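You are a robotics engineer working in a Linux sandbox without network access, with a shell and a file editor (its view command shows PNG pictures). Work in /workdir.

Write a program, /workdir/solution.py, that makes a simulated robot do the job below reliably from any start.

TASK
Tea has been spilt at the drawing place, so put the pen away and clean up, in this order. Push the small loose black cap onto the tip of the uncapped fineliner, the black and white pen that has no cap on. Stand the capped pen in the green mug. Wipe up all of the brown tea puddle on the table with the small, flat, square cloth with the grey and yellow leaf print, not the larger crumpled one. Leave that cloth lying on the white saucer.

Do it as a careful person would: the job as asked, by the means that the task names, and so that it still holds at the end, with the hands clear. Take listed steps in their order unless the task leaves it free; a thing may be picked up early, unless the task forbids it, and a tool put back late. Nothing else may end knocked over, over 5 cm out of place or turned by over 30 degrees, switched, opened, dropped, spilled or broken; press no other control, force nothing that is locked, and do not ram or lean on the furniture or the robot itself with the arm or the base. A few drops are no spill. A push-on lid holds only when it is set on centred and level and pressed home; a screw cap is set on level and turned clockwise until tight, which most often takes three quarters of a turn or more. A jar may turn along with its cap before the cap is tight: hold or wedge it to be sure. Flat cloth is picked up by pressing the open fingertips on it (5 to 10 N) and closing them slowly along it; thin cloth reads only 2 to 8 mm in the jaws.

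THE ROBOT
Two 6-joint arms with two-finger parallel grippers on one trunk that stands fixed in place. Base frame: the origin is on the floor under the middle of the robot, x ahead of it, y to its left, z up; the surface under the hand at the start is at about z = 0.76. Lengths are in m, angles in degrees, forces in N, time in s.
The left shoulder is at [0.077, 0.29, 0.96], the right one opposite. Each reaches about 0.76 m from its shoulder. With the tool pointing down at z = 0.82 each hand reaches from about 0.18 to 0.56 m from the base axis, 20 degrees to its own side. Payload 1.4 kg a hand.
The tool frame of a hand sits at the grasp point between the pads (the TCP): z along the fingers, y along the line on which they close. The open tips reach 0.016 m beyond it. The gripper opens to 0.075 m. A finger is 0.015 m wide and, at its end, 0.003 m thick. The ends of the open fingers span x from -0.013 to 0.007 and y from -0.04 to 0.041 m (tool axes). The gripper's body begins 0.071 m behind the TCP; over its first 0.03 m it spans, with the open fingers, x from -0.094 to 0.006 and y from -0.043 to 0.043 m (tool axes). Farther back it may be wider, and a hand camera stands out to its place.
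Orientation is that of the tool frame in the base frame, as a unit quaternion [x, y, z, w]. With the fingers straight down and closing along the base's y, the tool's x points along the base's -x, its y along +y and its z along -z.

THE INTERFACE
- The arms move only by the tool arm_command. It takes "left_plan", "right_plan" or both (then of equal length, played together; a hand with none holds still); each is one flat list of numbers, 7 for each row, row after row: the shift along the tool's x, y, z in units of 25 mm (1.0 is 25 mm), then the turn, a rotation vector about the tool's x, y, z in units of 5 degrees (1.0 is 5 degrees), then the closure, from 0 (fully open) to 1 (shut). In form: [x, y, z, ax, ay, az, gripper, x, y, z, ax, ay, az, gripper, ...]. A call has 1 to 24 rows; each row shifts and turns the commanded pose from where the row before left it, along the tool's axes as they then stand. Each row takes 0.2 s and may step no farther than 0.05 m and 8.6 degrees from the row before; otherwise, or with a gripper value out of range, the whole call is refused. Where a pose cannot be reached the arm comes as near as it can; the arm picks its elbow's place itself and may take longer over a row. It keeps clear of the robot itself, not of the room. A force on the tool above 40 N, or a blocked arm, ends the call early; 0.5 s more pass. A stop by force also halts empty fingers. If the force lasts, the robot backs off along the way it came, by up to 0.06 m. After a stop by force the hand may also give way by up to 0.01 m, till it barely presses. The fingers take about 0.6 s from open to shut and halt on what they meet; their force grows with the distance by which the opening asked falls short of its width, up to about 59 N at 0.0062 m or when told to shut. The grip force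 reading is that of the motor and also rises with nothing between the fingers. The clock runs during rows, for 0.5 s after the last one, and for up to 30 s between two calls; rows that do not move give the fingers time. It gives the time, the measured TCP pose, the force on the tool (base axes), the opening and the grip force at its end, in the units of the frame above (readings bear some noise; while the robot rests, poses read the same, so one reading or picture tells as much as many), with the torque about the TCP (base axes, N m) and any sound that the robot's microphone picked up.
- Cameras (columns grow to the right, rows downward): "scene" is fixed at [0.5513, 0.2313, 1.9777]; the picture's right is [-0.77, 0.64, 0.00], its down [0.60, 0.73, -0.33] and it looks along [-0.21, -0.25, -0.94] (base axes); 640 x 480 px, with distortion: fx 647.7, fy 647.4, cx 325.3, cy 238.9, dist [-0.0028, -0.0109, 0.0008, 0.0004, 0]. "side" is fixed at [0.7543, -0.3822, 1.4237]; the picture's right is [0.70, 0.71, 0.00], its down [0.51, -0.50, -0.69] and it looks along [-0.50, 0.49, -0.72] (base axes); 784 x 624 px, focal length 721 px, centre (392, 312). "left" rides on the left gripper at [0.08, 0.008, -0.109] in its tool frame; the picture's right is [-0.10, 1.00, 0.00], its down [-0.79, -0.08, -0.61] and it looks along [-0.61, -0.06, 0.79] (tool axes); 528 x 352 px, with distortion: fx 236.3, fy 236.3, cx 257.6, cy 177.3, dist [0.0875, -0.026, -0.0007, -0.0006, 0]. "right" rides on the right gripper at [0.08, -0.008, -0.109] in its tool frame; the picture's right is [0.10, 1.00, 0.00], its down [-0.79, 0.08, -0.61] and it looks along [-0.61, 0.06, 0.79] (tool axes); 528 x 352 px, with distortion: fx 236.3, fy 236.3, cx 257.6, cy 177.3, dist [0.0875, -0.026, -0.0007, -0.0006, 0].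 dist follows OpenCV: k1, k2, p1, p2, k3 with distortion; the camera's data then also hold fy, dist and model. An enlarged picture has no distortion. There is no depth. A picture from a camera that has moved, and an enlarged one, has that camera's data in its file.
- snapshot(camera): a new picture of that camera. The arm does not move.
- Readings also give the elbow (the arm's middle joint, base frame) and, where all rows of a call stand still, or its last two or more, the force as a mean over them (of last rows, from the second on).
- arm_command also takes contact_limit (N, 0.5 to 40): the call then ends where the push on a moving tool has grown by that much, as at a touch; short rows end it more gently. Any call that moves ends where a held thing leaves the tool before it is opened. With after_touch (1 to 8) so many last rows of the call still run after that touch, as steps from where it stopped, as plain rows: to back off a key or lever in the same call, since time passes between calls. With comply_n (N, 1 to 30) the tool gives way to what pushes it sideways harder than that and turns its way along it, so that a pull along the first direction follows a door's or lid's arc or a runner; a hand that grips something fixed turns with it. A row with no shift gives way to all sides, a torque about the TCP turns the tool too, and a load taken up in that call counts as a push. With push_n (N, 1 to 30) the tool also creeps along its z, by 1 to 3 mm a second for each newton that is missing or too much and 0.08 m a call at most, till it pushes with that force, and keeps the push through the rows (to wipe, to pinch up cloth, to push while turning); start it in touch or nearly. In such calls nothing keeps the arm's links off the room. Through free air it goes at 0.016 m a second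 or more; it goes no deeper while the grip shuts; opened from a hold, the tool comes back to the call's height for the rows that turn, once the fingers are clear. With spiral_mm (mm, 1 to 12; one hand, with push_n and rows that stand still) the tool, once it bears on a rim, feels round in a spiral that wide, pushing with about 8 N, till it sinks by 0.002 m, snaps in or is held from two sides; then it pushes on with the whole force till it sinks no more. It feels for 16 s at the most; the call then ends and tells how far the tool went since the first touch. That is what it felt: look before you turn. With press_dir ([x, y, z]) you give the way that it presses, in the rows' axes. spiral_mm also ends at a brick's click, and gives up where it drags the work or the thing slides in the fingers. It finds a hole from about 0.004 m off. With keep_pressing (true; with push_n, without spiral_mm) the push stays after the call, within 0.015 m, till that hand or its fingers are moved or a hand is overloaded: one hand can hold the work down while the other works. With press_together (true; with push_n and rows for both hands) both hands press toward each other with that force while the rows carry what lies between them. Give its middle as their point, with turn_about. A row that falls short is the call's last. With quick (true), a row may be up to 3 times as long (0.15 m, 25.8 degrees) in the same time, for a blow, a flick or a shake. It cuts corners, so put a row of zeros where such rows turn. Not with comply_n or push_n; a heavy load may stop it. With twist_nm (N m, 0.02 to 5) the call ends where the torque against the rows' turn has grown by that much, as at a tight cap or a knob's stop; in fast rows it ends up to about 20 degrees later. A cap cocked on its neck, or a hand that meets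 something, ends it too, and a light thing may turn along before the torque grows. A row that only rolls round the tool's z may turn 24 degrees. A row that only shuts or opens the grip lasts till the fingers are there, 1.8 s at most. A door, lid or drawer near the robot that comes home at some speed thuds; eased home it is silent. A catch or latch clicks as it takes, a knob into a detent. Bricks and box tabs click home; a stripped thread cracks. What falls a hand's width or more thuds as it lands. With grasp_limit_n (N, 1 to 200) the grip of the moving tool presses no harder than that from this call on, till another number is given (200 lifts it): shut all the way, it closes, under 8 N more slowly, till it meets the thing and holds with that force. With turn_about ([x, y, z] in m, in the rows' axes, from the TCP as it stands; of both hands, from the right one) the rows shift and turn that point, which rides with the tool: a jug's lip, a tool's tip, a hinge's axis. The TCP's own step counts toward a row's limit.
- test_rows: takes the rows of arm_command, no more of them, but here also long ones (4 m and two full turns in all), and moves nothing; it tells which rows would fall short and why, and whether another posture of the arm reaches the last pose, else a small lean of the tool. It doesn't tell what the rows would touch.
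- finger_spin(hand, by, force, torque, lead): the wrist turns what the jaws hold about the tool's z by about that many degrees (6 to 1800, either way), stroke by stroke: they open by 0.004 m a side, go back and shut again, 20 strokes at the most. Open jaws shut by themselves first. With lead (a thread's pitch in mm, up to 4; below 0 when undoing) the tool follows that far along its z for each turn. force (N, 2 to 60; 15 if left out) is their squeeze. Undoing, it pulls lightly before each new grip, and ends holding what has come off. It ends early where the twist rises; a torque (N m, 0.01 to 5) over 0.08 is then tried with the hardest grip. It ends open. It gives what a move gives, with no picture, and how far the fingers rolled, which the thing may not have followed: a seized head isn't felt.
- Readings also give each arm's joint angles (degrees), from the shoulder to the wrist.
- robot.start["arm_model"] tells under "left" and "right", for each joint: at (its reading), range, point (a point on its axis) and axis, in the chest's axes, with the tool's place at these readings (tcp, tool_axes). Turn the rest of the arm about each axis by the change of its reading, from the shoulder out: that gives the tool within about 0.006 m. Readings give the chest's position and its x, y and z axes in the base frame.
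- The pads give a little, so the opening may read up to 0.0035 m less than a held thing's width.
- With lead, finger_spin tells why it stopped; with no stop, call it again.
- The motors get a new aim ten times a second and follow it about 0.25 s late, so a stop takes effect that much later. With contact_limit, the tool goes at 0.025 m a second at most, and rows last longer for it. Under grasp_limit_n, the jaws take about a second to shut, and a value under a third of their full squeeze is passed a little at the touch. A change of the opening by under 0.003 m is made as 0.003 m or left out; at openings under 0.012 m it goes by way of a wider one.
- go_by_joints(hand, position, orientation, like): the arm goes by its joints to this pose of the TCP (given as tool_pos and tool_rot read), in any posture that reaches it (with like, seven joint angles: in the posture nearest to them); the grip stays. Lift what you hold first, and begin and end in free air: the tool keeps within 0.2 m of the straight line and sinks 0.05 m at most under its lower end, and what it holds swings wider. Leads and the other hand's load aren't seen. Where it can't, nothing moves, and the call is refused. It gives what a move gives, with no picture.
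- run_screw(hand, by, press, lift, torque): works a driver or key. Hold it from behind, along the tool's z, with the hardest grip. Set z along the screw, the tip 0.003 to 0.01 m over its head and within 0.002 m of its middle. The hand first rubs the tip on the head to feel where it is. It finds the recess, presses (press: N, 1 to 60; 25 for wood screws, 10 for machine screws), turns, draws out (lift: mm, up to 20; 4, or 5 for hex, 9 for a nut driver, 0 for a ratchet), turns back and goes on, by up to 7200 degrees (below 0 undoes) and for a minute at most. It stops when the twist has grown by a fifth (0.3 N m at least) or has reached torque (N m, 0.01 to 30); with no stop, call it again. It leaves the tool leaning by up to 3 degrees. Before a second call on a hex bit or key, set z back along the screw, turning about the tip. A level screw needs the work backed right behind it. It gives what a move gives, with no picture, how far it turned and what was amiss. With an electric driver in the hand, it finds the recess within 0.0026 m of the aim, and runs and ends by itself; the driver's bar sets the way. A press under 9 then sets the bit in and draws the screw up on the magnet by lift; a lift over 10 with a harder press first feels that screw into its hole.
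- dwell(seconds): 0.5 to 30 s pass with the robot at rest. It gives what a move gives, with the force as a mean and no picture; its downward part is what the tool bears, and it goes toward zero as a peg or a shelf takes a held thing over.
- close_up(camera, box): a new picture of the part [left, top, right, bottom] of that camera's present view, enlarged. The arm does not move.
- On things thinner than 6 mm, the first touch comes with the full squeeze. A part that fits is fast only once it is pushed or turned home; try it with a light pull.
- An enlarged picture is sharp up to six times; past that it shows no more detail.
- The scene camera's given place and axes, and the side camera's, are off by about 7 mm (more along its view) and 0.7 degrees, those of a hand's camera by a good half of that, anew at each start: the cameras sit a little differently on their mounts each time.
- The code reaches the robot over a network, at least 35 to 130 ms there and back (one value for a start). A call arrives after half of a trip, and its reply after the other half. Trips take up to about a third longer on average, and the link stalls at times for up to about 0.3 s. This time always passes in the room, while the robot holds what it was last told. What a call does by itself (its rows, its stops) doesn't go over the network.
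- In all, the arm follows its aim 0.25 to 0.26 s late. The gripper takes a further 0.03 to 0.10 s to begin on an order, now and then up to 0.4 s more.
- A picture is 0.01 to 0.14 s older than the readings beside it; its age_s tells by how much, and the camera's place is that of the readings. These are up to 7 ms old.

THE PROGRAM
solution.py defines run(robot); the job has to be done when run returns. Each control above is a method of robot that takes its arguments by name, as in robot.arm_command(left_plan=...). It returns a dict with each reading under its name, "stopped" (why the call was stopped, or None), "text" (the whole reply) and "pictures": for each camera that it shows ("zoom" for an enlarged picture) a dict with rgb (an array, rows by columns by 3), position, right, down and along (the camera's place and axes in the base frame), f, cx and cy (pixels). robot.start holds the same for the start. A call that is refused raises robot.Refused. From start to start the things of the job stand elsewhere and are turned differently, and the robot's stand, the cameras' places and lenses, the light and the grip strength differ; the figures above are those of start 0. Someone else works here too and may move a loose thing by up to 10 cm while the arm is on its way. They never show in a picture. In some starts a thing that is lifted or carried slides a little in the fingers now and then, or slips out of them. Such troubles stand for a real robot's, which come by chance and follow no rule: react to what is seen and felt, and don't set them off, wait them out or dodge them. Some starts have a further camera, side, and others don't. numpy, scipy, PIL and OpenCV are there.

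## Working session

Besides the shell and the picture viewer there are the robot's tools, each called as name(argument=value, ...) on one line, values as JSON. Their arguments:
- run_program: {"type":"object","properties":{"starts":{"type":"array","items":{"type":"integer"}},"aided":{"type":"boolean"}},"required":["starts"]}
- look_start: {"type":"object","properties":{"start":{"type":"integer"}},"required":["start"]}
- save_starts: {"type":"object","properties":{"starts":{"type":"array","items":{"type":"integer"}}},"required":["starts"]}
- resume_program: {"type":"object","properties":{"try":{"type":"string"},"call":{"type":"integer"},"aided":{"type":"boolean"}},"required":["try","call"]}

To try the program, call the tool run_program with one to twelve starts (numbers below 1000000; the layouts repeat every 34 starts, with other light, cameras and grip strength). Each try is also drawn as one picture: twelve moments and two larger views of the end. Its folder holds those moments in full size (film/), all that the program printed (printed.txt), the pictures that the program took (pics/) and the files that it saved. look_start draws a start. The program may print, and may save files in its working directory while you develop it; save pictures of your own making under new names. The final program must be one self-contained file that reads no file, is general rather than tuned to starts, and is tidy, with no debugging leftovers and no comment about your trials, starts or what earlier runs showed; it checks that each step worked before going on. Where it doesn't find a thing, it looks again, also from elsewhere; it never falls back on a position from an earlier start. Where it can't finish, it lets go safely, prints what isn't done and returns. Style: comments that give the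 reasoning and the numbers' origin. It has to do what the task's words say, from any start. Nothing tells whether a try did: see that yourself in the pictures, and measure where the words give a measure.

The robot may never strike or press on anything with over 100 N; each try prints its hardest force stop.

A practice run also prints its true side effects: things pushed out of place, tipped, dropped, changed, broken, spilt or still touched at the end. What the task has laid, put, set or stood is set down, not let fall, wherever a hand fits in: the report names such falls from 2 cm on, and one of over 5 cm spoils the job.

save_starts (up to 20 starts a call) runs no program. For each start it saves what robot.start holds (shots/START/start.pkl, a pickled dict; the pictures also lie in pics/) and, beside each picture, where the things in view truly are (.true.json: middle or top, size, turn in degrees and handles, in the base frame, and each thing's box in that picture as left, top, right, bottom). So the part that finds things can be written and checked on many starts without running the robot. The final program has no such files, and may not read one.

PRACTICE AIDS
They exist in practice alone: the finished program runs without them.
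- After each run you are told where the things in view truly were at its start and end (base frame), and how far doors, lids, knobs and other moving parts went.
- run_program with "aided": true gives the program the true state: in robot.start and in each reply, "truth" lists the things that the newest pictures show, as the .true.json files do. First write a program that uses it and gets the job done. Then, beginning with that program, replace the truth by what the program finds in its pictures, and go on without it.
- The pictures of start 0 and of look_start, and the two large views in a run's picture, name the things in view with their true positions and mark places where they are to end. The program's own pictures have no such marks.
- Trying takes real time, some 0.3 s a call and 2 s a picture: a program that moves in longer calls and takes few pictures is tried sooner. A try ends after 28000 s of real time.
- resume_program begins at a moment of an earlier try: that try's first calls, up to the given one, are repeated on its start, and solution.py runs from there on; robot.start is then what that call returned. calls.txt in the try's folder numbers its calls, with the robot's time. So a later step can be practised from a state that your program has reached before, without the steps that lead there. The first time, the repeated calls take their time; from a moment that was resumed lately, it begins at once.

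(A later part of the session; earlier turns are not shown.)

```bash
cd /workdir && cat src/f_arms.py src/g_eyes.py src/h_meet.py
```

```text
# ---------------------------------------------------------------------------------- arms

class Arm:
    """Kinematics of one arm in the frame of its readings; all methods take stacks of postures."""

    JOINTS = [0, 1, 3, 4, 5, 6]         # the third of the seven readings is no joint on this arm

    def __init__(self, model, chest):
        self.home = np.radians(model["at"])[self.JOINTS]
        self.low, self.high = np.radians(model["range"])[self.JOINTS].T
        self.points = apply(chest, np.array(model["point"])[self.JOINTS])
        self.axes = unit(np.array(model["axis"])[self.JOINTS] @ chest[:3, :3].T)
        tool_axes = Rotation.from_matrix(np.transpose(model["tool_axes"])).as_matrix()
        self.tool = chest @ pose_of(tool_axes, model["tcp"])

    def chain(self, joints):
        """The tool's pose, and a point and the direction of each joint's axis."""
        moved, points, axes = pose_of(np.eye(3), 0.0), [], []
        for k, (point, axis) in enumerate(zip(self.points, self.axes)):
            rotation = turn(np.multiply.outer(joints[..., k] - self.home[k], axis))
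            moved = moved @ pose_of(rotation, point - rotation @ point)
            points.append(moved[..., :3, :3] @ point + moved[..., :3, 3])
            axes.append(moved[..., :3, :3] @ axis)
        return moved @ self.tool, np.stack(points, axis=-2), np.stack(axes, axis=-2)

    def pose(self, joints):
        return self.chain(joints)[0]

    def pose_and_jacobian(self, joints):
        pose, points, axes = self.chain(joints)
        columns = np.concatenate([np.cross(axes, pose[..., None, :3, 3] - points), axes], axis=-1)
        return pose, np.swapaxes(columns, -1, -2)

    def solve(self, target, guess):
        """Joints for the target, and how far they miss it (a radian counts as 0.2 m)."""
        scale = np.array([1, 1, 1, 0.2, 0.2, 0.2])
        joints = np.broadcast_to(guess, target.shape[:-2] + (6,))
        for _ in range(30):
            pose, jacobian = self.pose_and_jacobian(joints)
            error, jacobian = twist(pose, target) * scale, jacobian * scale[:, None]
            if np.abs(error).max() < 1e-5:
                break
            across = np.swapaxes(jacobian, -1, -2)
            step = (across @ np.linalg.solve(jacobian @ across + 1e-5 * np.eye(6), error[..., None]))[..., 0]
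            step *= np.minimum(1, 0.5 / (np.abs(step).max(axis=-1, keepdims=True) + 1e-9))
            joints = np.clip(joints + step, self.low, self.high)
        return joints, np.linalg.norm(error, axis=-1)

    def margin(self, joints):
        return np.minimum(joints - self.low, self.high - joints).min(axis=-1)


class Misreading:
    """What lies between an arm's reading and its true pose on the map, learnt from sightings.

    A Gaussian process: the map's own offset and the joints' zero errors stay the same, while the
    joints' sag changes smoothly with the posture, and their play differs from one stop to the next.
    """

    MAP = np.array([0.012, 0.012, 0.004, 0.01, 0.01, 0.012]) ** 2
    ZEROS = np.radians([0.7, 1.5, 1.5, 1.5, 1.0, 1.0]) ** 2
    SAG = np.radians([0.2, 0.6, 0.6, 0.6, 0.4, 0.4]) ** 2
    SAG_SCALE = np.radians([150, 35, 35, 45, 45, 120])
    PLAY = np.array([0.0007] * 3 + [0.003] * 3) ** 2

    def __init__(self, arm):
        self.arm, self.postures, self.errors, self.weights = arm, np.zeros((0, 6)), [], np.zeros(0)

    def covariance(self, first, second):
        def levers(postures):
            pose, jacobian = self.arm.pose_and_jacobian(postures)
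            of_map = np.tile(np.eye(6), (len(postures), 1, 1))
            of_map[:, :3, 3:] = np.cross(pose[:, None, :3, 3] - on_table((0.42, 0.0)), np.eye(3))
            return np.concatenate([jacobian, of_map], axis=2)
        apart = np.sum(((first[:, None] - second) / self.SAG_SCALE) ** 2, axis=2, keepdims=True)
        variances = np.concatenate([self.ZEROS + self.SAG * np.exp(-apart / 2),
                                    self.MAP + 0 * apart], axis=2)
        blocks = np.einsum("aik,abk,bjk->aibj", levers(first), variances, levers(second))
        return blocks.reshape(6 * len(first), 6 * len(second))

    def learn(self, joints, true_pose):
        self.postures = np.vstack([self.postures, joints])
        self.errors.append(twist(self.arm.pose(joints), true_pose))
        play = np.tile(self.PLAY, (len(self.errors), 1))
        play[-1] /= 9                   # the newest sighting shows how the play lies now
        covariance = self.covariance(self.postures, self.postures) + np.diag(play.ravel())
        self.weights = np.linalg.solve(covariance, np.ravel(self.errors))

    def at(self, joints):
        return self.covariance(joints[None], self.postures) @ self.weights if self.errors else np.zeros(6)


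class Hand:
    """One arm with its gripper and camera.  Poses given to it and by it are true ones, on the map."""

    # Friction holds each joint this far behind its command (measured from small steps).
    DEAD_BAND = np.radians([0.17, 0.62, 0.37, 0.25, 0.22, 0.25])

    def __init__(self, rig, name):
        start = rig.robot.start
        self.rig, self.name = rig, name
        self.arm = Arm(start["arm_model"][name],
                       pose_of(np.transpose(start["chest axes"]), start["chest position"]))
        self.misreading = Misreading(self.arm)
        self.read(start)
        self.command = self.joints.copy()           # the posture that the rows have asked for
        self.closure = 0.0
        # The camera in the tool's frame: as it is given, and as it truly sits.
        self.given_mount = np.linalg.inv(self.arm.pose(self.joints)) @ View(start["pictures"][name]).pose
        self.mount = self.given_mount.copy()

    def read(self, reply):
        def value(key):
            return np.array(reply[self.name + "_" + key], float)
        # The tool's place is read more finely than the joints' angles are, so solve for these.
        reading = pose_of(Rotation.from_quat(value("tool_rot")).as_matrix(), value("tool_pos"))
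        self.joints = self.arm.solve(reading, np.radians(value("joint angles"))[Arm.JOINTS])[0]
        self.opening, self.force = float(value("opening")), value("force")

    @property
    def pose(self):
        return twisted(self.arm.pose(self.joints), self.misreading.at(self.joints))

    def joints_for(self, target):
        joints = self.joints
        for _ in range(3):
            joints, miss = self.arm.solve(twisted(target, -self.misreading.at(joints)), joints)
        return joints, miss

    def reaches(self, target, margin_degrees=5.0):
        joints, miss = self.joints_for(target)
        return miss < 0.001 and self.arm.margin(joints) > np.radians(margin_degrees)

    def line_to(self, goal, step, count=1):
        """Postures that take the tool straight to the posture `goal`, at most `step` apart."""
        start, end = self.arm.pose(self.joints), self.arm.pose(goal)
        change = twist(start, end)
        count = max(count, 1 + int(np.ceil(max(np.linalg.norm(change[:3]) / step,
                                               np.linalg.norm(change[3:]) / min(4 * step, 0.12)))))
        steps = np.minimum(np.minimum(np.arange(count) + 0.6, np.arange(count)[::-1] + 0.3), 1)
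        parts = np.cumsum(steps)[:, None] / steps.sum()     # short first and last rows: less swaying
        by_joints = self.joints + parts * (goal - self.joints)
        straight, miss = self.arm.solve(twisted(start, parts * change), by_joints)
        smooth = np.abs(np.diff(np.vstack([self.joints, straight, goal]), axis=0)).max() < 0.35
        return straight if miss.max() < 0.002 and smooth else by_joints

    def led(self, postures):
        """Commands that lead each joint by its friction, so that it follows the postures closely."""
        lead = np.clip(self.command - self.joints, -self.DEAD_BAND, self.DEAD_BAND)
        commands = []
        for before, posture in zip(np.vstack([self.joints, postures]), postures):
            going = np.clip((posture - before) / np.radians(0.15), -1, 1)
            lead = lead + np.abs(going) * (np.sign(going) * self.DEAD_BAND - lead)
            commands.append(posture + lead)
        return np.array(commands)

    def rows(self, commands, closures):
        poses = self.arm.pose(np.vstack([self.command, commands]))
        steps = np.linalg.inv(poses[:-1]) @ poses[1:]
        self.command, self.closure = commands[-1], closures[-1]
        return np.column_stack([steps[:, :3, 3] / 0.025, np.degrees(rotvec_of(steps[:, :3, :3])) / 5,
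                                closures]).ravel().tolist()

    def go(self, target, step=0.035, opening=None, within=None, **options):
        return self.rig.go({self: target}, step, opening, within, **options)

    def stand(self, rows=1, opening=None, **options):
        """Rows that do not move, for the fingers or for a push."""
        return self.rig.play({self: np.tile(self.command, (rows, 1))}, opening, **options)


class Rig:
    """Both hands and the cameras."""

    def __init__(self, robot):
        self.robot = robot
        self.left, self.right = self.hands = Hand(self, "left"), Hand(self, "right")
        self.map = None

    def play(self, paths, opening=None, **options):
        """Send commanded postures, equally many for each hand.  Gives the last reply."""
        paths = self.fine_enough(paths)
        count = len(next(iter(paths.values())))
        for first in range(0, count, 24):
            plans = {}
            for hand, path in paths.items():
                closure = hand.closure if opening is None else float(np.clip(1 - opening / 0.075, 0, 1))
                part = path[first:first + 24]
                plans[hand.name + "_plan"] = hand.rows(part, np.full(len(part), closure))
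            reply = self.robot.arm_command(**plans, **options)
            for hand in self.hands:
                hand.read(reply)
            if reply["stopped"] or "push_n" in options:     # the robot has set its own aim
                for hand in paths:
                    hand.command = hand.joints.copy()
            if reply["stopped"]:
                break
        return reply

    @staticmethod
    def fine_enough(paths):
        """Split rows that would step farther than the 0.05 m and 8.6 degrees allowed."""
        starts = {hand: np.vstack([hand.command, path]) for hand, path in paths.items()}
        parts = 1
        for hand, postures in starts.items():
            poses = hand.arm.pose(postures)
            change = twist(poses[:-1], poses[1:])
            sizes = np.maximum(np.linalg.norm(change[:, :3], axis=1) / 0.046,
                               np.linalg.norm(change[:, 3:], axis=1) / np.radians(8.2))
            parts = np.maximum(parts, np.ceil(sizes).astype(int))
        return {hand: np.vstack([np.linspace(a, b, n + 1)[1:] for a, b, n in zip(p, p[1:], parts)])
                for hand, p in starts.items()}

    def go(self, targets, step=0.035, opening=None, within=None, **options):
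        """Move hands straight to their targets; then, if asked, correct them to `within` that."""
        goals = {}
        for hand, target in targets.items():
            goals[hand], miss = hand.joints_for(target)
            if miss > 0.005:
                raise Trouble(f"the {hand.name} hand cannot reach {target[:3, 3].round(2)}")
        count = max(len(hand.line_to(goal, step)) for hand, goal in goals.items())
        lines = {hand: hand.line_to(goal, step, count) for hand, goal in goals.items()}
        reply = self.play({hand: hand.led(line) for hand, line in lines.items()}, opening, **options)
        if within and not reply["stopped"]:
            self.settle(goals, within)
        return reply

    def settle(self, goals, within):
        """Small steps toward the postures.  Each lands about a millimetre off, so try a few."""
        owed = {hand: 0.0 for hand in goals}
        for _ in range(6):
            steps = {}
            for hand, goal in goals.items():
                change = twist(hand.arm.pose(hand.joints), hand.arm.pose(goal))
                if np.linalg.norm(change * [1, 1, 1, 0.05, 0.05, 0.05]) > within:
                    error = np.clip(goal - hand.joints, -0.03, 0.03)
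                    lead = hand.DEAD_BAND * np.clip(error / np.radians([0.3, 0.15, 0.3, 0.4, 0.4, 0.4]), -1, 1)
                    steps[hand] = np.linspace(hand.command, goal + lead + owed[hand], 3)[1:]
                    owed[hand] = owed[hand] + 0.4 * error
            if not steps:
                break
            self.play(steps)


# ---------------------------------------------------------------------------------- cameras

def own_gripper(view):
    """The dark grey part of a hand camera's picture that hangs together with its lower edge."""
    smooth = blur(view.rgb.astype(np.float32), 1.5)
    dark = (smooth.max(axis=2) < 85) & (np.ptp(smooth, axis=2) < 22)
    dark[int(0.8 * len(dark)):] = True
    labels = cv2.connectedComponents(morph(dark, cv2.MORPH_OPEN, 3).astype(np.uint8))[1]
    return morph(labels == labels[-1, labels.shape[1] // 2], cv2.MORPH_DILATE, 7)


def camera_shift(view, opening):
    """How far a hand's camera sits from its given place: the shift that lays the fingers' outlines
    on edges of the picture.  The view's pose is that in the tool's frame."""
    parts = (np.arange(9)[:, None, None] + 0.5) / 9
    points, normals = [], []
    for side in (-1, 1):
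        corners = (FINGER_OUTLINE + [0.0, opening / 2, 0.0]) * [1, side, 1]
        points.append((corners[:-1] + parts * np.diff(corners, axis=0)).reshape(-1, 3))
        along = unit(np.diff(view.project(corners), axis=0)) * side
        normals.append(np.tile(along[:, ::-1] * [1, -1], (len(parts), 1)))
    points, normals = np.vstack(points), np.vstack(normals)
    red = blur(np.log(view.rgb[..., 0].astype(np.float32) + 15), 0.9)
    slopes = np.gradient(red)[::-1]
    best = np.zeros(3)
    for step, count in ((0.0012, 10), (0.0004, 3), (0.00013, 3)):
        shifts = best + step * np.array(list(itertools.product(range(-count, count + 1), repeat=3)))
        pixels = np.moveaxis(view.project(points - shifts[:, None]), -1, 0)[::-1]
        slope = np.stack([map_coordinates(s, pixels, order=1) for s in slopes], axis=-1)
        fit = np.sum(slope * normals, axis=-1) / np.sqrt(np.sum(slope ** 2, axis=-1) + 0.15 ** 2)
        best = shifts[np.argmax(fit.mean(axis=1))]
    return best


class Eyes:
    """Takes pictures and gives them with their camera's true pose on the map."""

    def __init__(self, rig):
        self.rig, self.robot = rig, rig.robot
        self.first = {name: View(picture) for name, picture in self.robot.start["pictures"].items()}
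        self.map = None
        self.shifts = {hand: [] for hand in rig.hands}
        for hand in rig.hands:
            self.calibrate(hand, copy.copy(self.first[hand.name]))

    def calibrate(self, hand, view):
        view.pose = hand.given_mount
        self.shifts[hand].append(camera_shift(view, hand.opening))
        hand.mount = shifted(hand.given_mount, np.median(self.shifts[hand], axis=0))
        view.pose = hand.pose @ hand.mount

    def camera(self, name):
        """A camera as it stands now, to work out where things will show in it."""
        view = copy.copy(self.first[name])
        for hand in self.rig.hands:
            if hand.name == name:
                view.pose = hand.pose @ hand.mount
        return view

    def whole(self, name):
        view = View(self.robot.snapshot(camera=name)["pictures"][name])
        view.pose = self.camera(name).pose
        return view

    def enlarged(self, name, middle, times):
        """The part of a camera's picture round the pixel `middle`."""
        camera = self.camera(name)
        half = camera.size / times / 2
        middle = np.clip(middle, half, camera.size - half)
        box = [int(round(edge)) for edge in np.append(middle - half, middle + half)]
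        view = View(self.robot.close_up(camera=name, box=box)["pictures"]["zoom"])
        view.pose = camera.pose
        return view

    def close(self, name, point, reach):
        """An enlarged picture that shows what lies within `reach` of the point."""
        camera = self.camera(name)
        times = np.clip(camera.size[1] * camera.pixel_size(point) / (2 * reach), 1.05, 6)
        return self.enlarged(name, camera.project(point), times)

    def survey(self, area=WORK_AREA, detail=0.0009):
        """One large scene picture of the area, put together from enlarged ones."""
        whole = self.whole("scene")
        corners = [on_table((x, y), z) for x in area[:2] for y in area[2:] for z in (0.0, MUG_HEIGHT)]
        times = np.clip(whole.pixel_size(np.mean(corners, axis=0)) / detail, 1.05, 6)
        pixels = whole.project(corners)
        low, high = np.maximum(pixels.min(axis=0), 0), np.minimum(pixels.max(axis=0), whole.size)
        outline = cv2.convexHull(pixels.astype(np.float32))
        large = copy.copy(whole)
        large.dist, large.focal, large.centre = np.zeros(5), whole.focal * times, (whole.centre - low) * times
        columns, rows = np.meshgrid(*(np.arange(n) for n in ((high - low) * times).astype(int)))
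        rays = np.dstack([(np.dstack([columns, rows]) - large.centre) / large.focal, np.ones(rows.shape)])
        points = apply(whole.pose, rays)
        coarse, _ = whole.sample(points)
        large.rgb = coarse.copy()
        tile = whole.size / times
        counts = np.ceil((high - low) / (tile - 4)).astype(int)
        for place in itertools.product(*map(range, counts)):
            middle = low + (np.array(place) + 0.5) * (high - low) / counts
            if cv2.pointPolygonTest(outline, tuple(middle), True) > -0.2 * tile[1]:
                fine, seen = self.enlarged("scene", middle, times).sample(points)
                gain = np.median((coarse[seen] + 1) / (fine[seen] + 1), axis=0)     # exposure varies
                large.rgb[seen] = fine[seen] * gain
        return large

    def look(self, hand):
        """A picture of the hand's camera; the hand learns from it where it truly is."""
        view = self.whole(hand.name)
        if hand.opening > 0.07 and len(self.shifts[hand]) < 3:
            self.calibrate(hand, view)
        view.hidden = own_gripper(view)
        view.located = self.map.locate(view)
        if view.located:
            hand.misreading.learn(hand.joints, view.pose @ np.linalg.inv(hand.mount))
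        return view


# ---------------------------------------------------------------------------------- room to move

# Spheres (tool x, y, z, radius) that cover the fingers, the gripper's body and the camera's bracket.
HAND_SPHERES = np.array([(-0.008, 0, -0.008, 0.016), (-0.025, 0, -0.035, 0.028), (-0.06, 0, -0.05, 0.025)]
                        + [(x, y, -0.07, 0.022) for x in (-0.08, -0.045, -0.01) for y in (-0.028, 0, 0.028)]
                        + [(-0.043, 0, -0.11, 0.033), (-0.043, 0, -0.15, 0.035),
                           (0.02, 0, -0.12, 0.01), (0.05, 0, -0.12, 0.012), (0.08, 0, -0.12, 0.02)])
SHOULDER_PLATE = np.array([(0.06, 0.0, 0.84), (0.125, 0.5, 0.033)])     # middle and half sizes


class Body:
    """Spheres round a hand, its wrist and its forearm, for a stack of tool poses."""

    def __init__(self, hand, poses):
        error = hand.misreading.at(hand.joints)
        self.poses = poses
        self.joints, self.miss = hand.arm.solve(twisted(poses, -error), hand.joints)
        self.margin = np.where(self.miss < 0.001, hand.arm.margin(self.joints), -50 * self.miss)
        points = hand.arm.chain(self.joints)[1] + error[:3]
        links = [points[:, 4], (points[:, 3] + points[:, 4]) / 2, *np.linspace(points[:, 3], points[:, 2], 6)]
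        gripper = poses[:, None, :3, 3] + HAND_SPHERES[:, :3] @ np.swapaxes(poses[:, :3, :3], 1, 2)
        self.centres = np.concatenate([gripper, np.stack(links, axis=1)], axis=1)
        self.radii = np.append(HAND_SPHERES[:, 3], [0.045] * len(links))

    def gap_to_room(self, mug):
        """The least gap to the table, the robot's own shoulder plate and the mug; fingertips aside."""
        centres, radii = self.centres[:, 1:], self.radii[1:]
        plate = np.linalg.norm(np.maximum(np.abs(centres - SHOULDER_PLATE[0]) - SHOULDER_PLATE[1], 0), axis=2)
        beside = np.linalg.norm(centres[..., :2] - mug[:2], axis=2) - MUG_RADIUS - 0.01
        above = centres[..., 2] - TABLE_Z
        to_mug = np.hypot(np.maximum(beside, 0), np.maximum(above - MUG_HEIGHT, 0))
        return (np.minimum(np.minimum(plate, to_mug), above) - radii).min(axis=1)

    def gap_to(self, other):
        apart = np.linalg.norm(self.centres[:, :, None] - other.centres[:, None], axis=3)
        return (apart - self.radii[:, None] - other.radii).min(axis=(1, 2))

    def gap_to_sight(self, points, camera):
        """How clear of this body the lines of sight from the points to a camera are."""
        ray = unit(camera - points)[:, None]
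        offsets = self.centres[:, 1:] - points[:, None]
        along = np.maximum(np.sum(offsets * ray, axis=2, keepdims=True), 0)
        return (np.linalg.norm(offsets - along * ray, axis=2) - self.radii[1:]).min(axis=1)


def holding(rod, front, axis, across):
    """Tool poses that put a held rod's front and axis there, with the tool's y nearest `across`."""
    rotation = basis(axis, across) @ basis(rod.axis, np.array([0.0, 1.0, 0.0])).T
    return pose_of(rotation, front - rotation @ rod.front)


def plan_meeting(pen_hand, pen, cap_hand, cap, mug, scene, bareness):
    """Where the hands hold the pen's tip before the cap's mouth; `pen` and `cap` are in tool axes.

    The cap hand's camera and the scene camera have to see the meeting from clearly different sides,
    against bare wood.  Random meetings are rated, and the search narrows round the best.
    """
    # Place of the mouth, heading and rise of the pen, and each hand's roll about the common axis.
    low = np.array([0.32, -0.08, TABLE_Z + 0.07, *np.radians([-115, 10, -45, -150])])
    high = np.array([0.46, 0.10, TABLE_Z + 0.13, *np.radians([-55, 40, 60, 150])])
    random = np.random.default_rng(0)
    tries = random.uniform(low, high, (1500, 7))
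    for narrowing in (0.12, 0.06, 0.03):
        mouth, (heading, rise, pen_roll, cap_roll) = tries[:, :3], tries[:, 3:].T
        axis = np.column_stack([np.cos(heading) * np.cos(rise), np.sin(heading) * np.cos(rise), np.sin(rise)])
        side = unit(np.cross(UP, axis))
        over = np.cross(axis, side)

        def rolled(roll):
            return side * np.cos(roll)[:, None] + over * np.sin(roll)[:, None]
        bodies = (Body(pen_hand, holding(pen, mouth, axis, rolled(pen_roll))),
                  Body(cap_hand, holding(cap, mouth, -axis, -rolled(cap_roll))))
        eye = (bodies[1].poses @ cap_hand.mount)[:, :3, 3]
        watched = [mouth + 0.012 * axis, mouth - 0.04 * axis]
        planes = [np.cross(unit(camera - mouth), axis) for camera in (eye, scene.position)]
        must = [np.minimum(*(body.margin for body in bodies)) / np.radians(25),
                np.minimum(*(body.gap_to_room(mug) for body in bodies)) / 0.04,
                (bodies[0].gap_to(bodies[1]) - PEN_SHOULDER) / 0.02]
        should = [np.min([body.gap_to_sight(point, scene.position) for body in bodies for point in watched],
                         axis=0) / 0.015,
                  np.linalg.norm(np.cross(*planes), axis=1) / 0.6,
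                  -unit(mouth - eye)[:, 2] / 0.6,
                  *(bareness(camera, point) for camera in (eye, scene.position) for point in watched)]
        rating = (4 * np.minimum(must, 1).min(axis=0) + np.clip(should, -1, 1).min(axis=0)
                  + np.clip(must + should, -1, 1).mean(axis=0))
        order = np.argsort(-rating)
        DEBUG['meet'] = (tries[order[0], :3], np.degrees(tries[order[0], 3:]), np.array(must + should)[:, order[0]])
        elite = tries[order[:15]]
        tries = np.vstack([elite, np.clip(np.repeat(elite, 30, axis=0)
                                          + random.normal(0, narrowing * (high - low), (450, 7)), low, high)])
    if np.min(must, axis=0)[order[0]] < 0.3:
        raise Trouble("the hands find no room to meet")
    return [body.poses[order[0]] for body in bodies]
```

```bash
cd /workdir && cat dev/build.py dev/rec.py dev/x.py dev/e6.py dev/e8.py dev/e9.py dev/e5.py dev/off.py dev/sheet.py
```

```text
import glob,sys
def source(extra=()):
    s=''.join(open(f).read() for f in sorted(glob.glob('/workdir/src/*.py')))
    return s+'\nDEBUG={}\n'+''.join('\n'+open('/workdir/dev/'+e).read() for e in extra)
def module():
    import types
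    m=types.ModuleType('sol'); open('/tmp/sol_mod.py','w').write(source())
    exec(compile(source(),'/tmp/sol_mod.py','exec'),m.__dict__); return m
if __name__=='__main__':
    open('/workdir/solution.py','w').write(source(sys.argv[1:]))
import pickle, time, os, traceback
np.set_printoptions(precision=4,suppress=True,linewidth=200)
class Rec:
    """dev: records all replies (pictures as png), can replay a log before going live"""
    Refused=Exception
    def __init__(s,robot,replay=None,upto=0):
        s.r=robot; s.log=[]; s.truth=[]; s.n=0; s.replay=replay; s.upto=upto
        s.start=s.unpack(replay[0]['r']) if replay else robot.start
        if robot is not None: s.Refused=robot.Refused
        s.keep('start',{},s.start); DEBUG['rec']=s
    def pack(s,r):
        o=dict(r)
        if r.get('pictures'): o['pictures']={k:{**p,'rgb':cv2.imencode('.png',np.ascontiguousarray(p['rgb']),[cv2.IMWRITE_PNG_COMPRESSION,1])[1]} for k,p in r['pictures'].items()}
        return o
    @staticmethod
    def unpack(r):
        o=dict(r)
        if r.get('pictures'): o['pictures']={k:{**p,'rgb':cv2.imdecode(p['rgb'],1)} for k,p in r['pictures'].items()}
        return o
    def keep(s,name,kw,r):
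        if r.get('truth'): s.truth=r['truth']+s.truth[:100]
        if 'time' in r: s.time=r['time']; s.last=r
        s.log.append(dict(n=s.n,name=name,kw=kw,r=s.pack(r)))
    def __getattr__(s,name):
        def call(**kw):
            s.n+=1
            if s.replay and s.n<=s.upto:
                e=s.replay[s.n]
                assert e['name']==name,('replay differs',s.n,e['name'],name)
                r=s.unpack(e['r'])
            else: r=getattr(s.r,name)(**kw)
            s.keep(name,kw,r)
            if r.get('stopped'): print('  [%d] stopped:'%s.n,r['stopped'])
            return r
        return call
    def T(s,name,key='centre'):
        for t in s.truth:
            if t['name']==name and key in t: return t
    def save(s): pickle.dump(s.log,open('log.pkl','wb'))
def note(*a):
    r=DEBUG.get('rec')
    if r and r.replay and r.n<r.upto: return
    print('[%d %.0fs]'%(r.n,r.time) if r else '',*a)
def run(robot):
    rp=globals().get('REPLAY')
    rec=Rec(robot,pickle.load(open('/workdir/runs/%s/log.pkl'%rp[0],'rb')),rp[1]) if rp else Rec(robot)
    try: experiment(rec)
    except Exception: print(traceback.format_exc())
    finally: rec.save()
PEN='0.5 mm fineliner pen'
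rad=np.radians
def park(rig):
    rig.go({rig.left:pose_of(pointing_down(np.radians(45)),[0.2,0.52,0.97]),rig.right:pose_of(pointing_down(np.radians(-45)),[0.2,-0.52,0.97])},0.04)
def mm(x): return (np.asarray(x)*1000).round(1)
def show(h,r,tag=''):
    note(tag,h.name,'p',mm(h.pose[:3,3]),'open',mm(h.opening),'F',r.get(h.name+'_mean force',r.get(h.name+'_force')),'grip',r.get(h.name+'_finger_force'),[l for l in r['text'].split('\n') if not l.startswith(('left','right','time','chest'))])
def begin(robot):
    rig=Rig(robot); eyes=Eyes(rig); park(rig)
    big=eyes.survey(); eyes.map=TableMap(big); pen=find_pen(big)
    off=pen.middle-robot.T(PEN)['centre']; note('map offset',mm(off))
    if 'side' in eyes.first:
        v=eyes.whole('side'); ok=eyes.map.locate(v); eyes.first['side'].pose=v.pose; note('side',ok,DEBUG['locate'])
    return rig,eyes,big,pen,off
def look(eyes,h):
    p=h.pose; v=eyes.look(h); d=twist(p,h.pose)
    note(h.name,v.located,DEBUG.get('locate'),'surprise',mm(d[:3]),np.degrees(d[3:]).round(1)); return v
def tcap(robot):
    for t in robot.truth:
        if t['name']=='pen cap' and t['centre'][1]<0.3: return t
def picks(robot):
    rig,eyes,big,pen,off=begin(robot); L,R=rig.hands
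    cap=Rod(np.array(tcap(robot)['centre'])+off-[0,0,0.019],-UP,CAP_LENGTH); mug=find_mug(big)
    rig.go({L:pose_of(pointing_down(0),[0.3,0.25,0.95]),R:pose_of(pointing_down(0),[0.3,-0.25,0.95])})
    A=pointing_down(heading_of(pen.axis),20); tip=[0.006,0,0.016]; g=pen.at(0.075)
    L.go(placed(A,tip,on_table(g,0.06))); look(eyes,L)
    L.go(placed(A,tip,on_table(g,0.025)),0.02,opening=0.03,within=0.0015); look(eyes,L)
    r=L.go(placed(A,tip,on_table(g,-0.001)),0.006); show(L,r,'down'); print(mm(apply(L.pose,tip)))
    r=L.stand(4,opening=0,grasp_limit_n=200); show(L,r,'shut'); look(eyes,L); eyes.close('side',g,0.06)
    held_pen=pen.moved(np.linalg.inv(L.pose)); note('pen in hand',mm(held_pen.front),held_pen.axis)
    L.go(shifted(L.pose,[0,0,0.05]),0.015); L.go(shifted(L.pose,[-0.04,0.1,0.07]))
    A=pointing_down(rad(20),20); tip=[0.0,0,0.012]; g=cap.at(0.020)
    R.go(placed(A,tip,g+[0,0,0.07])); look(eyes,R)
    R.go(placed(A,tip,g+[0,0,0.032]),0.02,opening=0.035,within=0.0015); look(eyes,R); eyes.close('right',cap.middle,0.035)
    r=R.go(placed(A,tip,g),0.008,within=0.001); look(eyes,R); eyes.close('right',cap.middle,0.035);eyes.close('side',g,0.04)
    R.stand(1,opening=0.018); r=R.stand(3,opening=0,grasp_limit_n=7); show(R,r,'soft')
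    r=R.stand(3,opening=0,grasp_limit_n=200); show(R,r,'shut'); look(eyes,R); eyes.close('right',cap.middle,0.035);eyes.close('side',g,0.04); note(tcap(robot))
    held_cap=cap.moved(np.linalg.inv(R.pose)); note('cap in hand',mm(held_cap.front),held_cap.axis)
    R.go(shifted(R.pose,[0,0,0.04]),0.015); R.go(shifted(R.pose,[0,-0.08,0.08]))
    held_pen.front[1]=0; held_pen.axis[1]=0; held_cap.front[1]=0; held_cap.axis[1]=0
    PL,PR=plan_meeting(L,held_pen,R,held_cap,mug,big,eyes.map.bareness); note(DEBUG['meet'])
    a=held_pen.moved(PL).axis; m=held_pen.moved(PL).front
    R.go(shifted(PR,0.01*a+0.02*UP)); R.go(PR,within=0.002); look(eyes,R)
    L.go(shifted(PL,-0.03*a)); look(eyes,L)
    return rig,eyes,big,off,held_pen,held_cap,PL,PR,a,m
def experiment(robot):
    rig,eyes,big,off,held_pen,held_cap,PL,PR,a,m=picks(robot); L,R=rig.hands
    def state(tag,all=True):
        if all: eyes.close('right',m-0.01*a,0.04); eyes.close('scene',m-0.01*a,0.04)
        eyes.close('side',m-0.01*a,0.05)
        p,c=held_pen.moved(L.pose),held_cap.moved(R.pose); tp,tc=robot.T(PEN),tcap(robot)
        d=(np.array(tc['centre'])+0.019*c.axis)-(np.array(tp['centre'])+0.06*p.axis)
        note(tag,'true gap %.1f'%(d@a*1000),'lateral',mm(d-a*(d@a)),'| kin gap %.1f'%((c.front-p.front)@a*1000),mm(np.cross(a,np.cross(c.front-p.front,a))),'tilts',tp['tilt'],tc['tilt'],'kin',np.degrees(np.arccos([p.axis[2],-c.axis[2]])).round(1),'ang %.1f'%np.degrees(angle_between(p.axis,-c.axis)))
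        return d-a*(d@a),d@a
    for gap in (0.01,0.004,0.003):
        lat,g=state('align'); T=shifted(L.pose,lat+(g-gap)*a); L.go(T,0.005,within=0.001)
    lat,g=state('before'); T=shifted(L.pose,lat+g*a)
    for depth in (0.008,0.016,0.022,0.03,0.04,0.05,0.06):
        goal=L.joints_for(shifted(T,depth*a))[0]
        r=rig.play({L:np.linspace(L.command,goal,5)[1:]}); r2=rig.play({L:np.tile(L.command,(2,1)),R:np.tile(R.command,(2,1))})
        show(L,r,'in %d'%(depth*1000)); show(L,r2); show(R,r2); state('pushed',depth in(0.016,0.06))
REPLAY=('011_start0',59)
K=np.array([80,80,80,10,10,10.])
def spring(h,q,point,F):
    pose,J=h.arm.pose_and_jacobian(q); Jp=J[:3]+np.cross(J[3:].T,point-pose[:3,3]).T
    return Jp.T@F/K
def experiment(robot):
    rig,eyes,big,off,held_pen,held_cap,PL,PR,a,m=picks(robot); L,R=rig.hands
    def state(tag,all=True,side=True):
        if all: eyes.close('right',m-0.01*a,0.04); eyes.close('scene',m-0.01*a,0.04)
        if side: eyes.close('side',m-0.01*a,0.05)
        p,c=held_pen.moved(L.pose),held_cap.moved(R.pose); tp,tc=robot.T(PEN),tcap(robot)
        d=(np.array(tc['centre'])+0.019*c.axis)-(np.array(tp['centre'])+0.06*p.axis)
        note(tag,'true tip',mm(-d@basis(a,UP)),'tilts',tp['tilt'],tc['tilt'])
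        return d-a*(d@a),d@a
    for gap in (0.01,0.004,0.003):
        lat,g=state('align'); T=shifted(L.pose,lat+(g-gap)*a); L.go(T,0.005,within=0.001)
    lat,g=state('before')
    held_pen.front=held_pen.front+L.pose[:3,:3].T@(held_cap.moved(R.pose).front-held_pen.moved(L.pose).front-g*a)
    c0=held_cap.moved(R.pose); a=-c0.axis; B=basis(a,UP); qR=R.joints.copy(); cR=R.command.copy()
    A0=swing(held_pen.moved(L.pose).axis,a)@L.pose[:3,:3]
    def report(tag,r):
        p,c=held_pen.moved(L.pose),held_cap.moved(R.pose)
        note(tag,'tip',mm((p.front-c.front)@B),'ang',np.degrees((p.axis+c.axis)@B)[1:].round(1),'cap',mm((c.front-c0.front)@B),'FL',(L.force@B).round(0),'FR',(R.force@B).round(0),[l for l in r['text'].split('\n') if not l.startswith(('left','right','time','chest'))])
    def target(theta,tip): return placed(swing(a,B@[np.cos(theta),np.sin(theta),0])@A0,held_pen.front,c0.front+B@tip)
    th=rad(12)   # pen steeper: its lower edge (-u side) leads
    tip=np.array([-0.003,0.0012,0])
    L.go(target(th,tip+[-0.004,0,0]),0.01); L.go(target(th,tip),0.005,within=0.0005); report('tilted',robot.last); state('tilted')
    q0=L.joints_for(target(th,tip))[0]; bias=L.command-L.joints
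    def press(theta,tip,F,n=4,tag=''):
        q=L.joints_for(target(theta,np.array(tip)))[0]; F=B@F
        pL=L.arm.pose(q); ptL=apply(pL,held_pen.front); ptR=apply(R.arm.pose(qR),held_cap.front)
        r=rig.play({L:np.linspace(L.command,q+bias+spring(L,q,ptL,F),n+1)[1:],R:np.linspace(R.command,cR+spring(R,qR,ptR,-F),n+1)[1:]})
        report(tag+' %.0f %s'%(np.degrees(theta),(F@B).round(1)),r)
    press(th,[0,0.0012,0],[0.3,0,0]); press(th,[0,0.0012,0],[1,0,0]); press(th,[0,0.0012,0],[2,0,0]); state('touch',False)
    for f in (0.5,1,1.5): press(th,[0,0.0005,0],[2,-f,0])
    state('slid')
    for t in (10,8,6,4,2,0): press(rad(t),[0.001,0,0],[2,-1.2,0])
    state('straight')
    for k in range(8):
        p,c=held_pen.moved(L.pose),held_cap.moved(R.pose); d=(p.front-c.front)@a
        press(0,[d,0,0],[3,0,0])
    state('end')
REPLAY=('013_start0',100)
K=np.array([80,80,80,10,10,10.])
def spring(h,q,point,F):
    pose,J=h.arm.pose_and_jacobian(q); Jp=J[:3]+np.cross(J[3:].T,point-pose[:3,3]).T
    return Jp.T@F/K
def experiment(robot):
    rig,eyes,big,off,held_pen,held_cap,PL,PR,a,m=picks(robot); L,R=rig.hands
    def state(tag,all=True,side=True):
        if all: eyes.close('right',m-0.01*a,0.04); eyes.close('scene',m-0.01*a,0.04)
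        if side: eyes.close('side',m-0.01*a,0.05)
        p,c=held_pen.moved(L.pose),held_cap.moved(R.pose); tp,tc=robot.T(PEN),tcap(robot)
        d=(np.array(tc['centre'])+0.019*c.axis)-(np.array(tp['centre'])+0.06*p.axis)
        note(tag,'true tip',mm(-d@basis(a,UP)),'tilts',tp['tilt'],tc['tilt'])
        return d-a*(d@a),d@a
    for gap in (0.01,0.004,0.003):
        lat,g=state('align'); T=shifted(L.pose,lat+(g-gap)*a); L.go(T,0.005,within=0.001)
    lat,g=state('before')
    held_pen.front=held_pen.front+L.pose[:3,:3].T@(held_cap.moved(R.pose).front-held_pen.moved(L.pose).front-g*a)
    c0=held_cap.moved(R.pose); a=-c0.axis; B=basis(a,UP); qR=R.joints.copy(); cR=R.command.copy()
    A0=swing(held_pen.moved(L.pose).axis,a)@L.pose[:3,:3]
    def report(tag,r):
        p,c=held_pen.moved(L.pose),held_cap.moved(R.pose)
        note(tag,'tip',mm((p.front-c.front)@B),'ang',np.degrees((p.axis+c.axis)@B)[1:].round(1),'cap',mm((c.front-c0.front)@B),'FL',(L.force@B).round(0),'FR',(R.force@B).round(0),[l for l in r['text'].split('\n') if not l.startswith(('left','right','time','chest'))])
    def target(theta,tip): return placed(swing(a,B@[np.cos(theta),np.sin(theta),0])@A0,held_pen.front,c0.front+B@tip)
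    th=rad(12)   # pen steeper: its lower edge (-u side) leads
    tip=np.array([-0.003,0.0012,0])
    L.go(target(th,tip+[-0.004,0,0]),0.01); L.go(target(th,tip),0.005,within=0.0005); report('tilted',robot.last); state('tilted')
    q0=L.joints_for(target(th,tip))[0]; bias=L.command-L.joints
    def press(theta,tip,F,n=4,tag=''):
        q=L.joints_for(target(theta,np.array(tip)))[0]; F=B@F
        pL=L.arm.pose(q); ptL=apply(pL,held_pen.front); ptR=apply(R.arm.pose(qR),held_cap.front)
        r=rig.play({L:np.linspace(L.command,q+bias+spring(L,q,ptL,F),n+1)[1:],R:np.linspace(R.command,cR+spring(R,qR,ptR,-F),n+1)[1:]})
        report(tag+' %.0f %s'%(np.degrees(theta),(F@B).round(1)),r)
    press(th,[0,0.0012,0],[0.3,0,0]); press(th,[0,0.0012,0],[1,0,0]); press(th,[0,0.0012,0],[2,0,0]); state('touch',False)
    for f in (0.5,1,1.5): press(th,[0,0.0005,0],[2,-f,0])
    state('slid')
    for t in (10,8,6,4,2,0): press(rad(t),[0.001,0,0],[2,-1.2,0])
    state('straight')
    for k in range(8):
        p,c=held_pen.moved(L.pose),held_cap.moved(R.pose); d=(p.front-c.front)@a
        press(0,[d,0,0],[3,0,0])
    state('end')
    q,qR=L.joints.copy(),R.joints.copy(); a=-held_cap.moved(R.pose).axis
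    sL=spring(L,q,apply(L.arm.pose(q),held_pen.front),a); sR=spring(R,qR,apply(R.arm.pose(qR),held_cap.front),-a)
    def pulse(top,end=1):
        f=np.r_[np.linspace(end,top,7)[1:],top,top,np.linspace(top,end,7)[1:]]
        r=rig.play({L:q+f[:,None]*sL,R:qR+f[:,None]*sR}); report('pulse %d'%top,r); state('',False); return r
    for top in (7,9,10,11,12,14,17,22):
        pulse(top)
    state('snapped')
    for top in (-2,-3,-4,-5,-6,-8,-10):
        if pulse(top,0).get('heard'): break
    state('end')
def experiment(robot):
    rig,eyes,big,pen,off=begin(robot); L,R=rig.hands
    def cloth(p,reach=0.1):
        eyes.close('side',p,reach); t=robot.T('leaf print cloth'); note('cloth',{k:t[k] for k in('centre','top_z','lies_open','own_corners')})
    c=np.array(robot.T('leaf print cloth')['centre'])+off
    A=pointing_down(rad(-10),15); tip=[0.001,0,0.016]
    L.go(pose_of(pointing_down(0),[0.3,0.25,0.95]))
    L.go(placed(A,tip,on_table(c,0.08))); look(eyes,L)
    r=L.go(placed(A,tip,on_table(c,0.012)),0.02,within=0.0015); show(L,r,'above')
    r=L.stand(10,push_n=7,press_dir=(A.T@-UP).tolist()); show(L,r,'pressed'); cloth(c)
    plan=[]
    for k in range(1,17): plan+=[0,0,0,0,0,0,min(1,k/14)]
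    r=robot.arm_command(left_plan=plan,push_n=7,press_dir=(A.T@-UP).tolist()); L.read(r); L.closure=1.; L.command=L.joints.copy(); show(L,r,'closed'); cloth(c)
    r=L.stand(3); show(L,r,'stand')
    r=L.go(placed(A,tip,on_table(c,0.04)),0.02); show(L,r,'up'); cloth(c)
    r=L.go(placed(A,tip,on_table(c,0.11)),0.02); show(L,r,'up'); cloth(c+[0,0,0.06]); look(eyes,L)
    p=np.array(robot.T(PEN)['centre'])+off+[0.054,-0.134,0]
    A=pointing_down(rad(-40),25)
    r=L.go(placed(A,tip,on_table(p,0.11)),0.03); cloth(p+[0,0,0.06])
    r=L.go(placed(A,tip,on_table(p,0.015)),0.015); show(L,r,'down'); cloth(p)
    r=L.stand(10,push_n=6,press_dir=(A.T@-UP).tolist()); show(L,r,'pressed'); cloth(p)
    r=L.go(placed(A,tip,on_table(p,0.11)),0.02); cloth(p+[0,0,0.03])
    r=L.go(placed(A,tip,on_table(p,0.004)),0.015); show(L,r,'down')
    for a in np.arange(0,7,1.0):
        r=L.go(placed(A,tip,on_table(p+0.025*level(a),-0.002)),0.01); show(L,r,'wipe')
    cloth(p)
    r=L.go(placed(A,tip,on_table(p,0.12)),0.02); cloth(p+[0,0,0.03]); eyes.close('scene',p,0.1)
import sys,pickle,os,glob,json,time
sys.path.insert(0,'/workdir/dev'); sys.path.insert(0,'/workdir')
import build, numpy as np, cv2
from mont import mont
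import types
src=build.source(['rec.py']); open('/tmp/sol_mod.py','w').write(src)
exec(compile(src,'/tmp/sol_mod.py','exec'),globals())
def load(run): return pickle.load(open(f'/workdir/runs/{run}/log.pkl','rb'))
def views(log): return [(e['n'],e['kw'].get('camera'),e['name'],View(list(Rec.unpack(e['r'])['pictures'].values())[0])) for e in log[1:] if e['r'].get('pictures')]
def bgr(v): return np.ascontiguousarray(np.clip(v.rgb if hasattr(v,'rgb') else v,0,255).astype(np.uint8)[:,:,::-1])
def joint_log(log,name):
    """commanded and read joints per arm_command"""
    rec=Rec(None,log,0); h=Hand(types.SimpleNamespace(robot=rec),name); C=h.arm.pose(h.joints); out=[]
    for e in log[1:]:
        if e['name']=='arm_command':
            for r in np.reshape(e['kw'].get(name+'_plan',[]),(-1,7)): C=C@pose_of(turn(np.radians(r[3:6]*5)),r[:3]*0.025)
            h.read(e['r']); out.append((e['n'],len(e['kw'].get(name+'_plan',[]))//7,h.arm.solve(C,h.joints)[0],h.joints.copy(),e))
    return out,h
def mm(x): return (np.asarray(x)*1000).round(1)
def survey_of(run):
    """first survey of a run, by replay"""
    f=f'/tmp/survey_{run}.pkl'
    if os.path.exists(f):
        d=pickle.load(open(f,'rb')); v=View.__new__(View); v.__dict__.update(d); return v
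    log=load(run); V=views(log); first=[x for x in V if x[1]=='scene' and x[2]=='snapshot'][0][0]
    rec=Rec(None,log,10**6); rec.n=first-1
    e=Eyes.__new__(Eyes); e.rig=types.SimpleNamespace(hands=[]); e.robot=rec; e.first={'scene':View(rec.start['pictures']['scene'])}
    v=e.survey(); pickle.dump(v.__dict__,open(f,'wb')); return v
def overlay(v,items,centre,reach,size=300):
    """crop of view round a point with outlines [(Outline,Rod)]"""
    c=v.project(centre); r=reach/v.pixel_size(centre); k=size/(2*r)
    M=np.array([[k,0,size/2-k*c[0]],[0,k,size/2-k*c[1]]]); im=cv2.warpAffine(bgr(v),M,(size,size),flags=cv2.INTER_CUBIC)
    for o,rod in items:
        for pts,_ in o.parts(rod.front[None],rod.axis[None],v.position):
            for p in v.project(pts[0])@M[:,:2].T+M[:,2]: cv2.circle(im,tuple(np.round(p*4).astype(int).tolist()),4,(0,255,0),-1,cv2.LINE_AA,2)
    return im
def walk(run,upto=10**6):
    """go through a log as the program would: n -> (view with corrected pose, {hand: pose}, truth)"""
    log=load(run); rec=Rec(None,log,10**6); rig=Rig(rec); eyes=Eyes(rig); eyes.map=TableMap(survey_of(run)); out={}
    while rec.n+1<min(len(log),upto+1):
        e=log[rec.n+1]; v=None
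        if e['name']=='snapshot' and e['kw']['camera'] in('left','right'): v=eyes.look(getattr(rig,e['kw']['camera']))
        elif e['name']=='snapshot': v=eyes.whole(e['kw']['camera'])
        elif e['name']=='close_up': v=View(rec.close_up()['pictures']['zoom']); v.pose=eyes.camera(e['kw']['camera']).pose
        else:
            r=getattr(rec,e['name'])()
            if 'left_tool_pos' in r: [h.read(r) for h in rig.hands]
        if v is not None: out[rec.n]=(v,{h.name:h.pose for h in rig.hands},list(rec.truth[:40]))
    return out,rig,eyes
def tr(truth,name): return next(t for t in truth if t['name']==name and 'centre' in t and t['centre'][1]<0.33)
PEN='0.5 mm fineliner pen'
exec(open('/workdir/dev/off.py').read())
run=sys.argv[1] if sys.argv[1]!='-' else sorted(os.listdir('/workdir/runs'))[-1]
cams=sys.argv[2].split(','); lo,hi=int(sys.argv[3]),int(sys.argv[4]); cols=int(sys.argv[5]); w=int(sys.argv[6])
V=[x for x in views(load(run)) if x[1] in cams and lo<=x[0]<=hi]
mont([cv2.resize(bgr(v),(w,int(w*v.size[1]/v.size[0])),interpolation=cv2.INTER_AREA) for n,c,nm,v in V],'/workdir/v/a.png',cols,labels=[f'{n} {c}' for n,c,nm,v in V])
```

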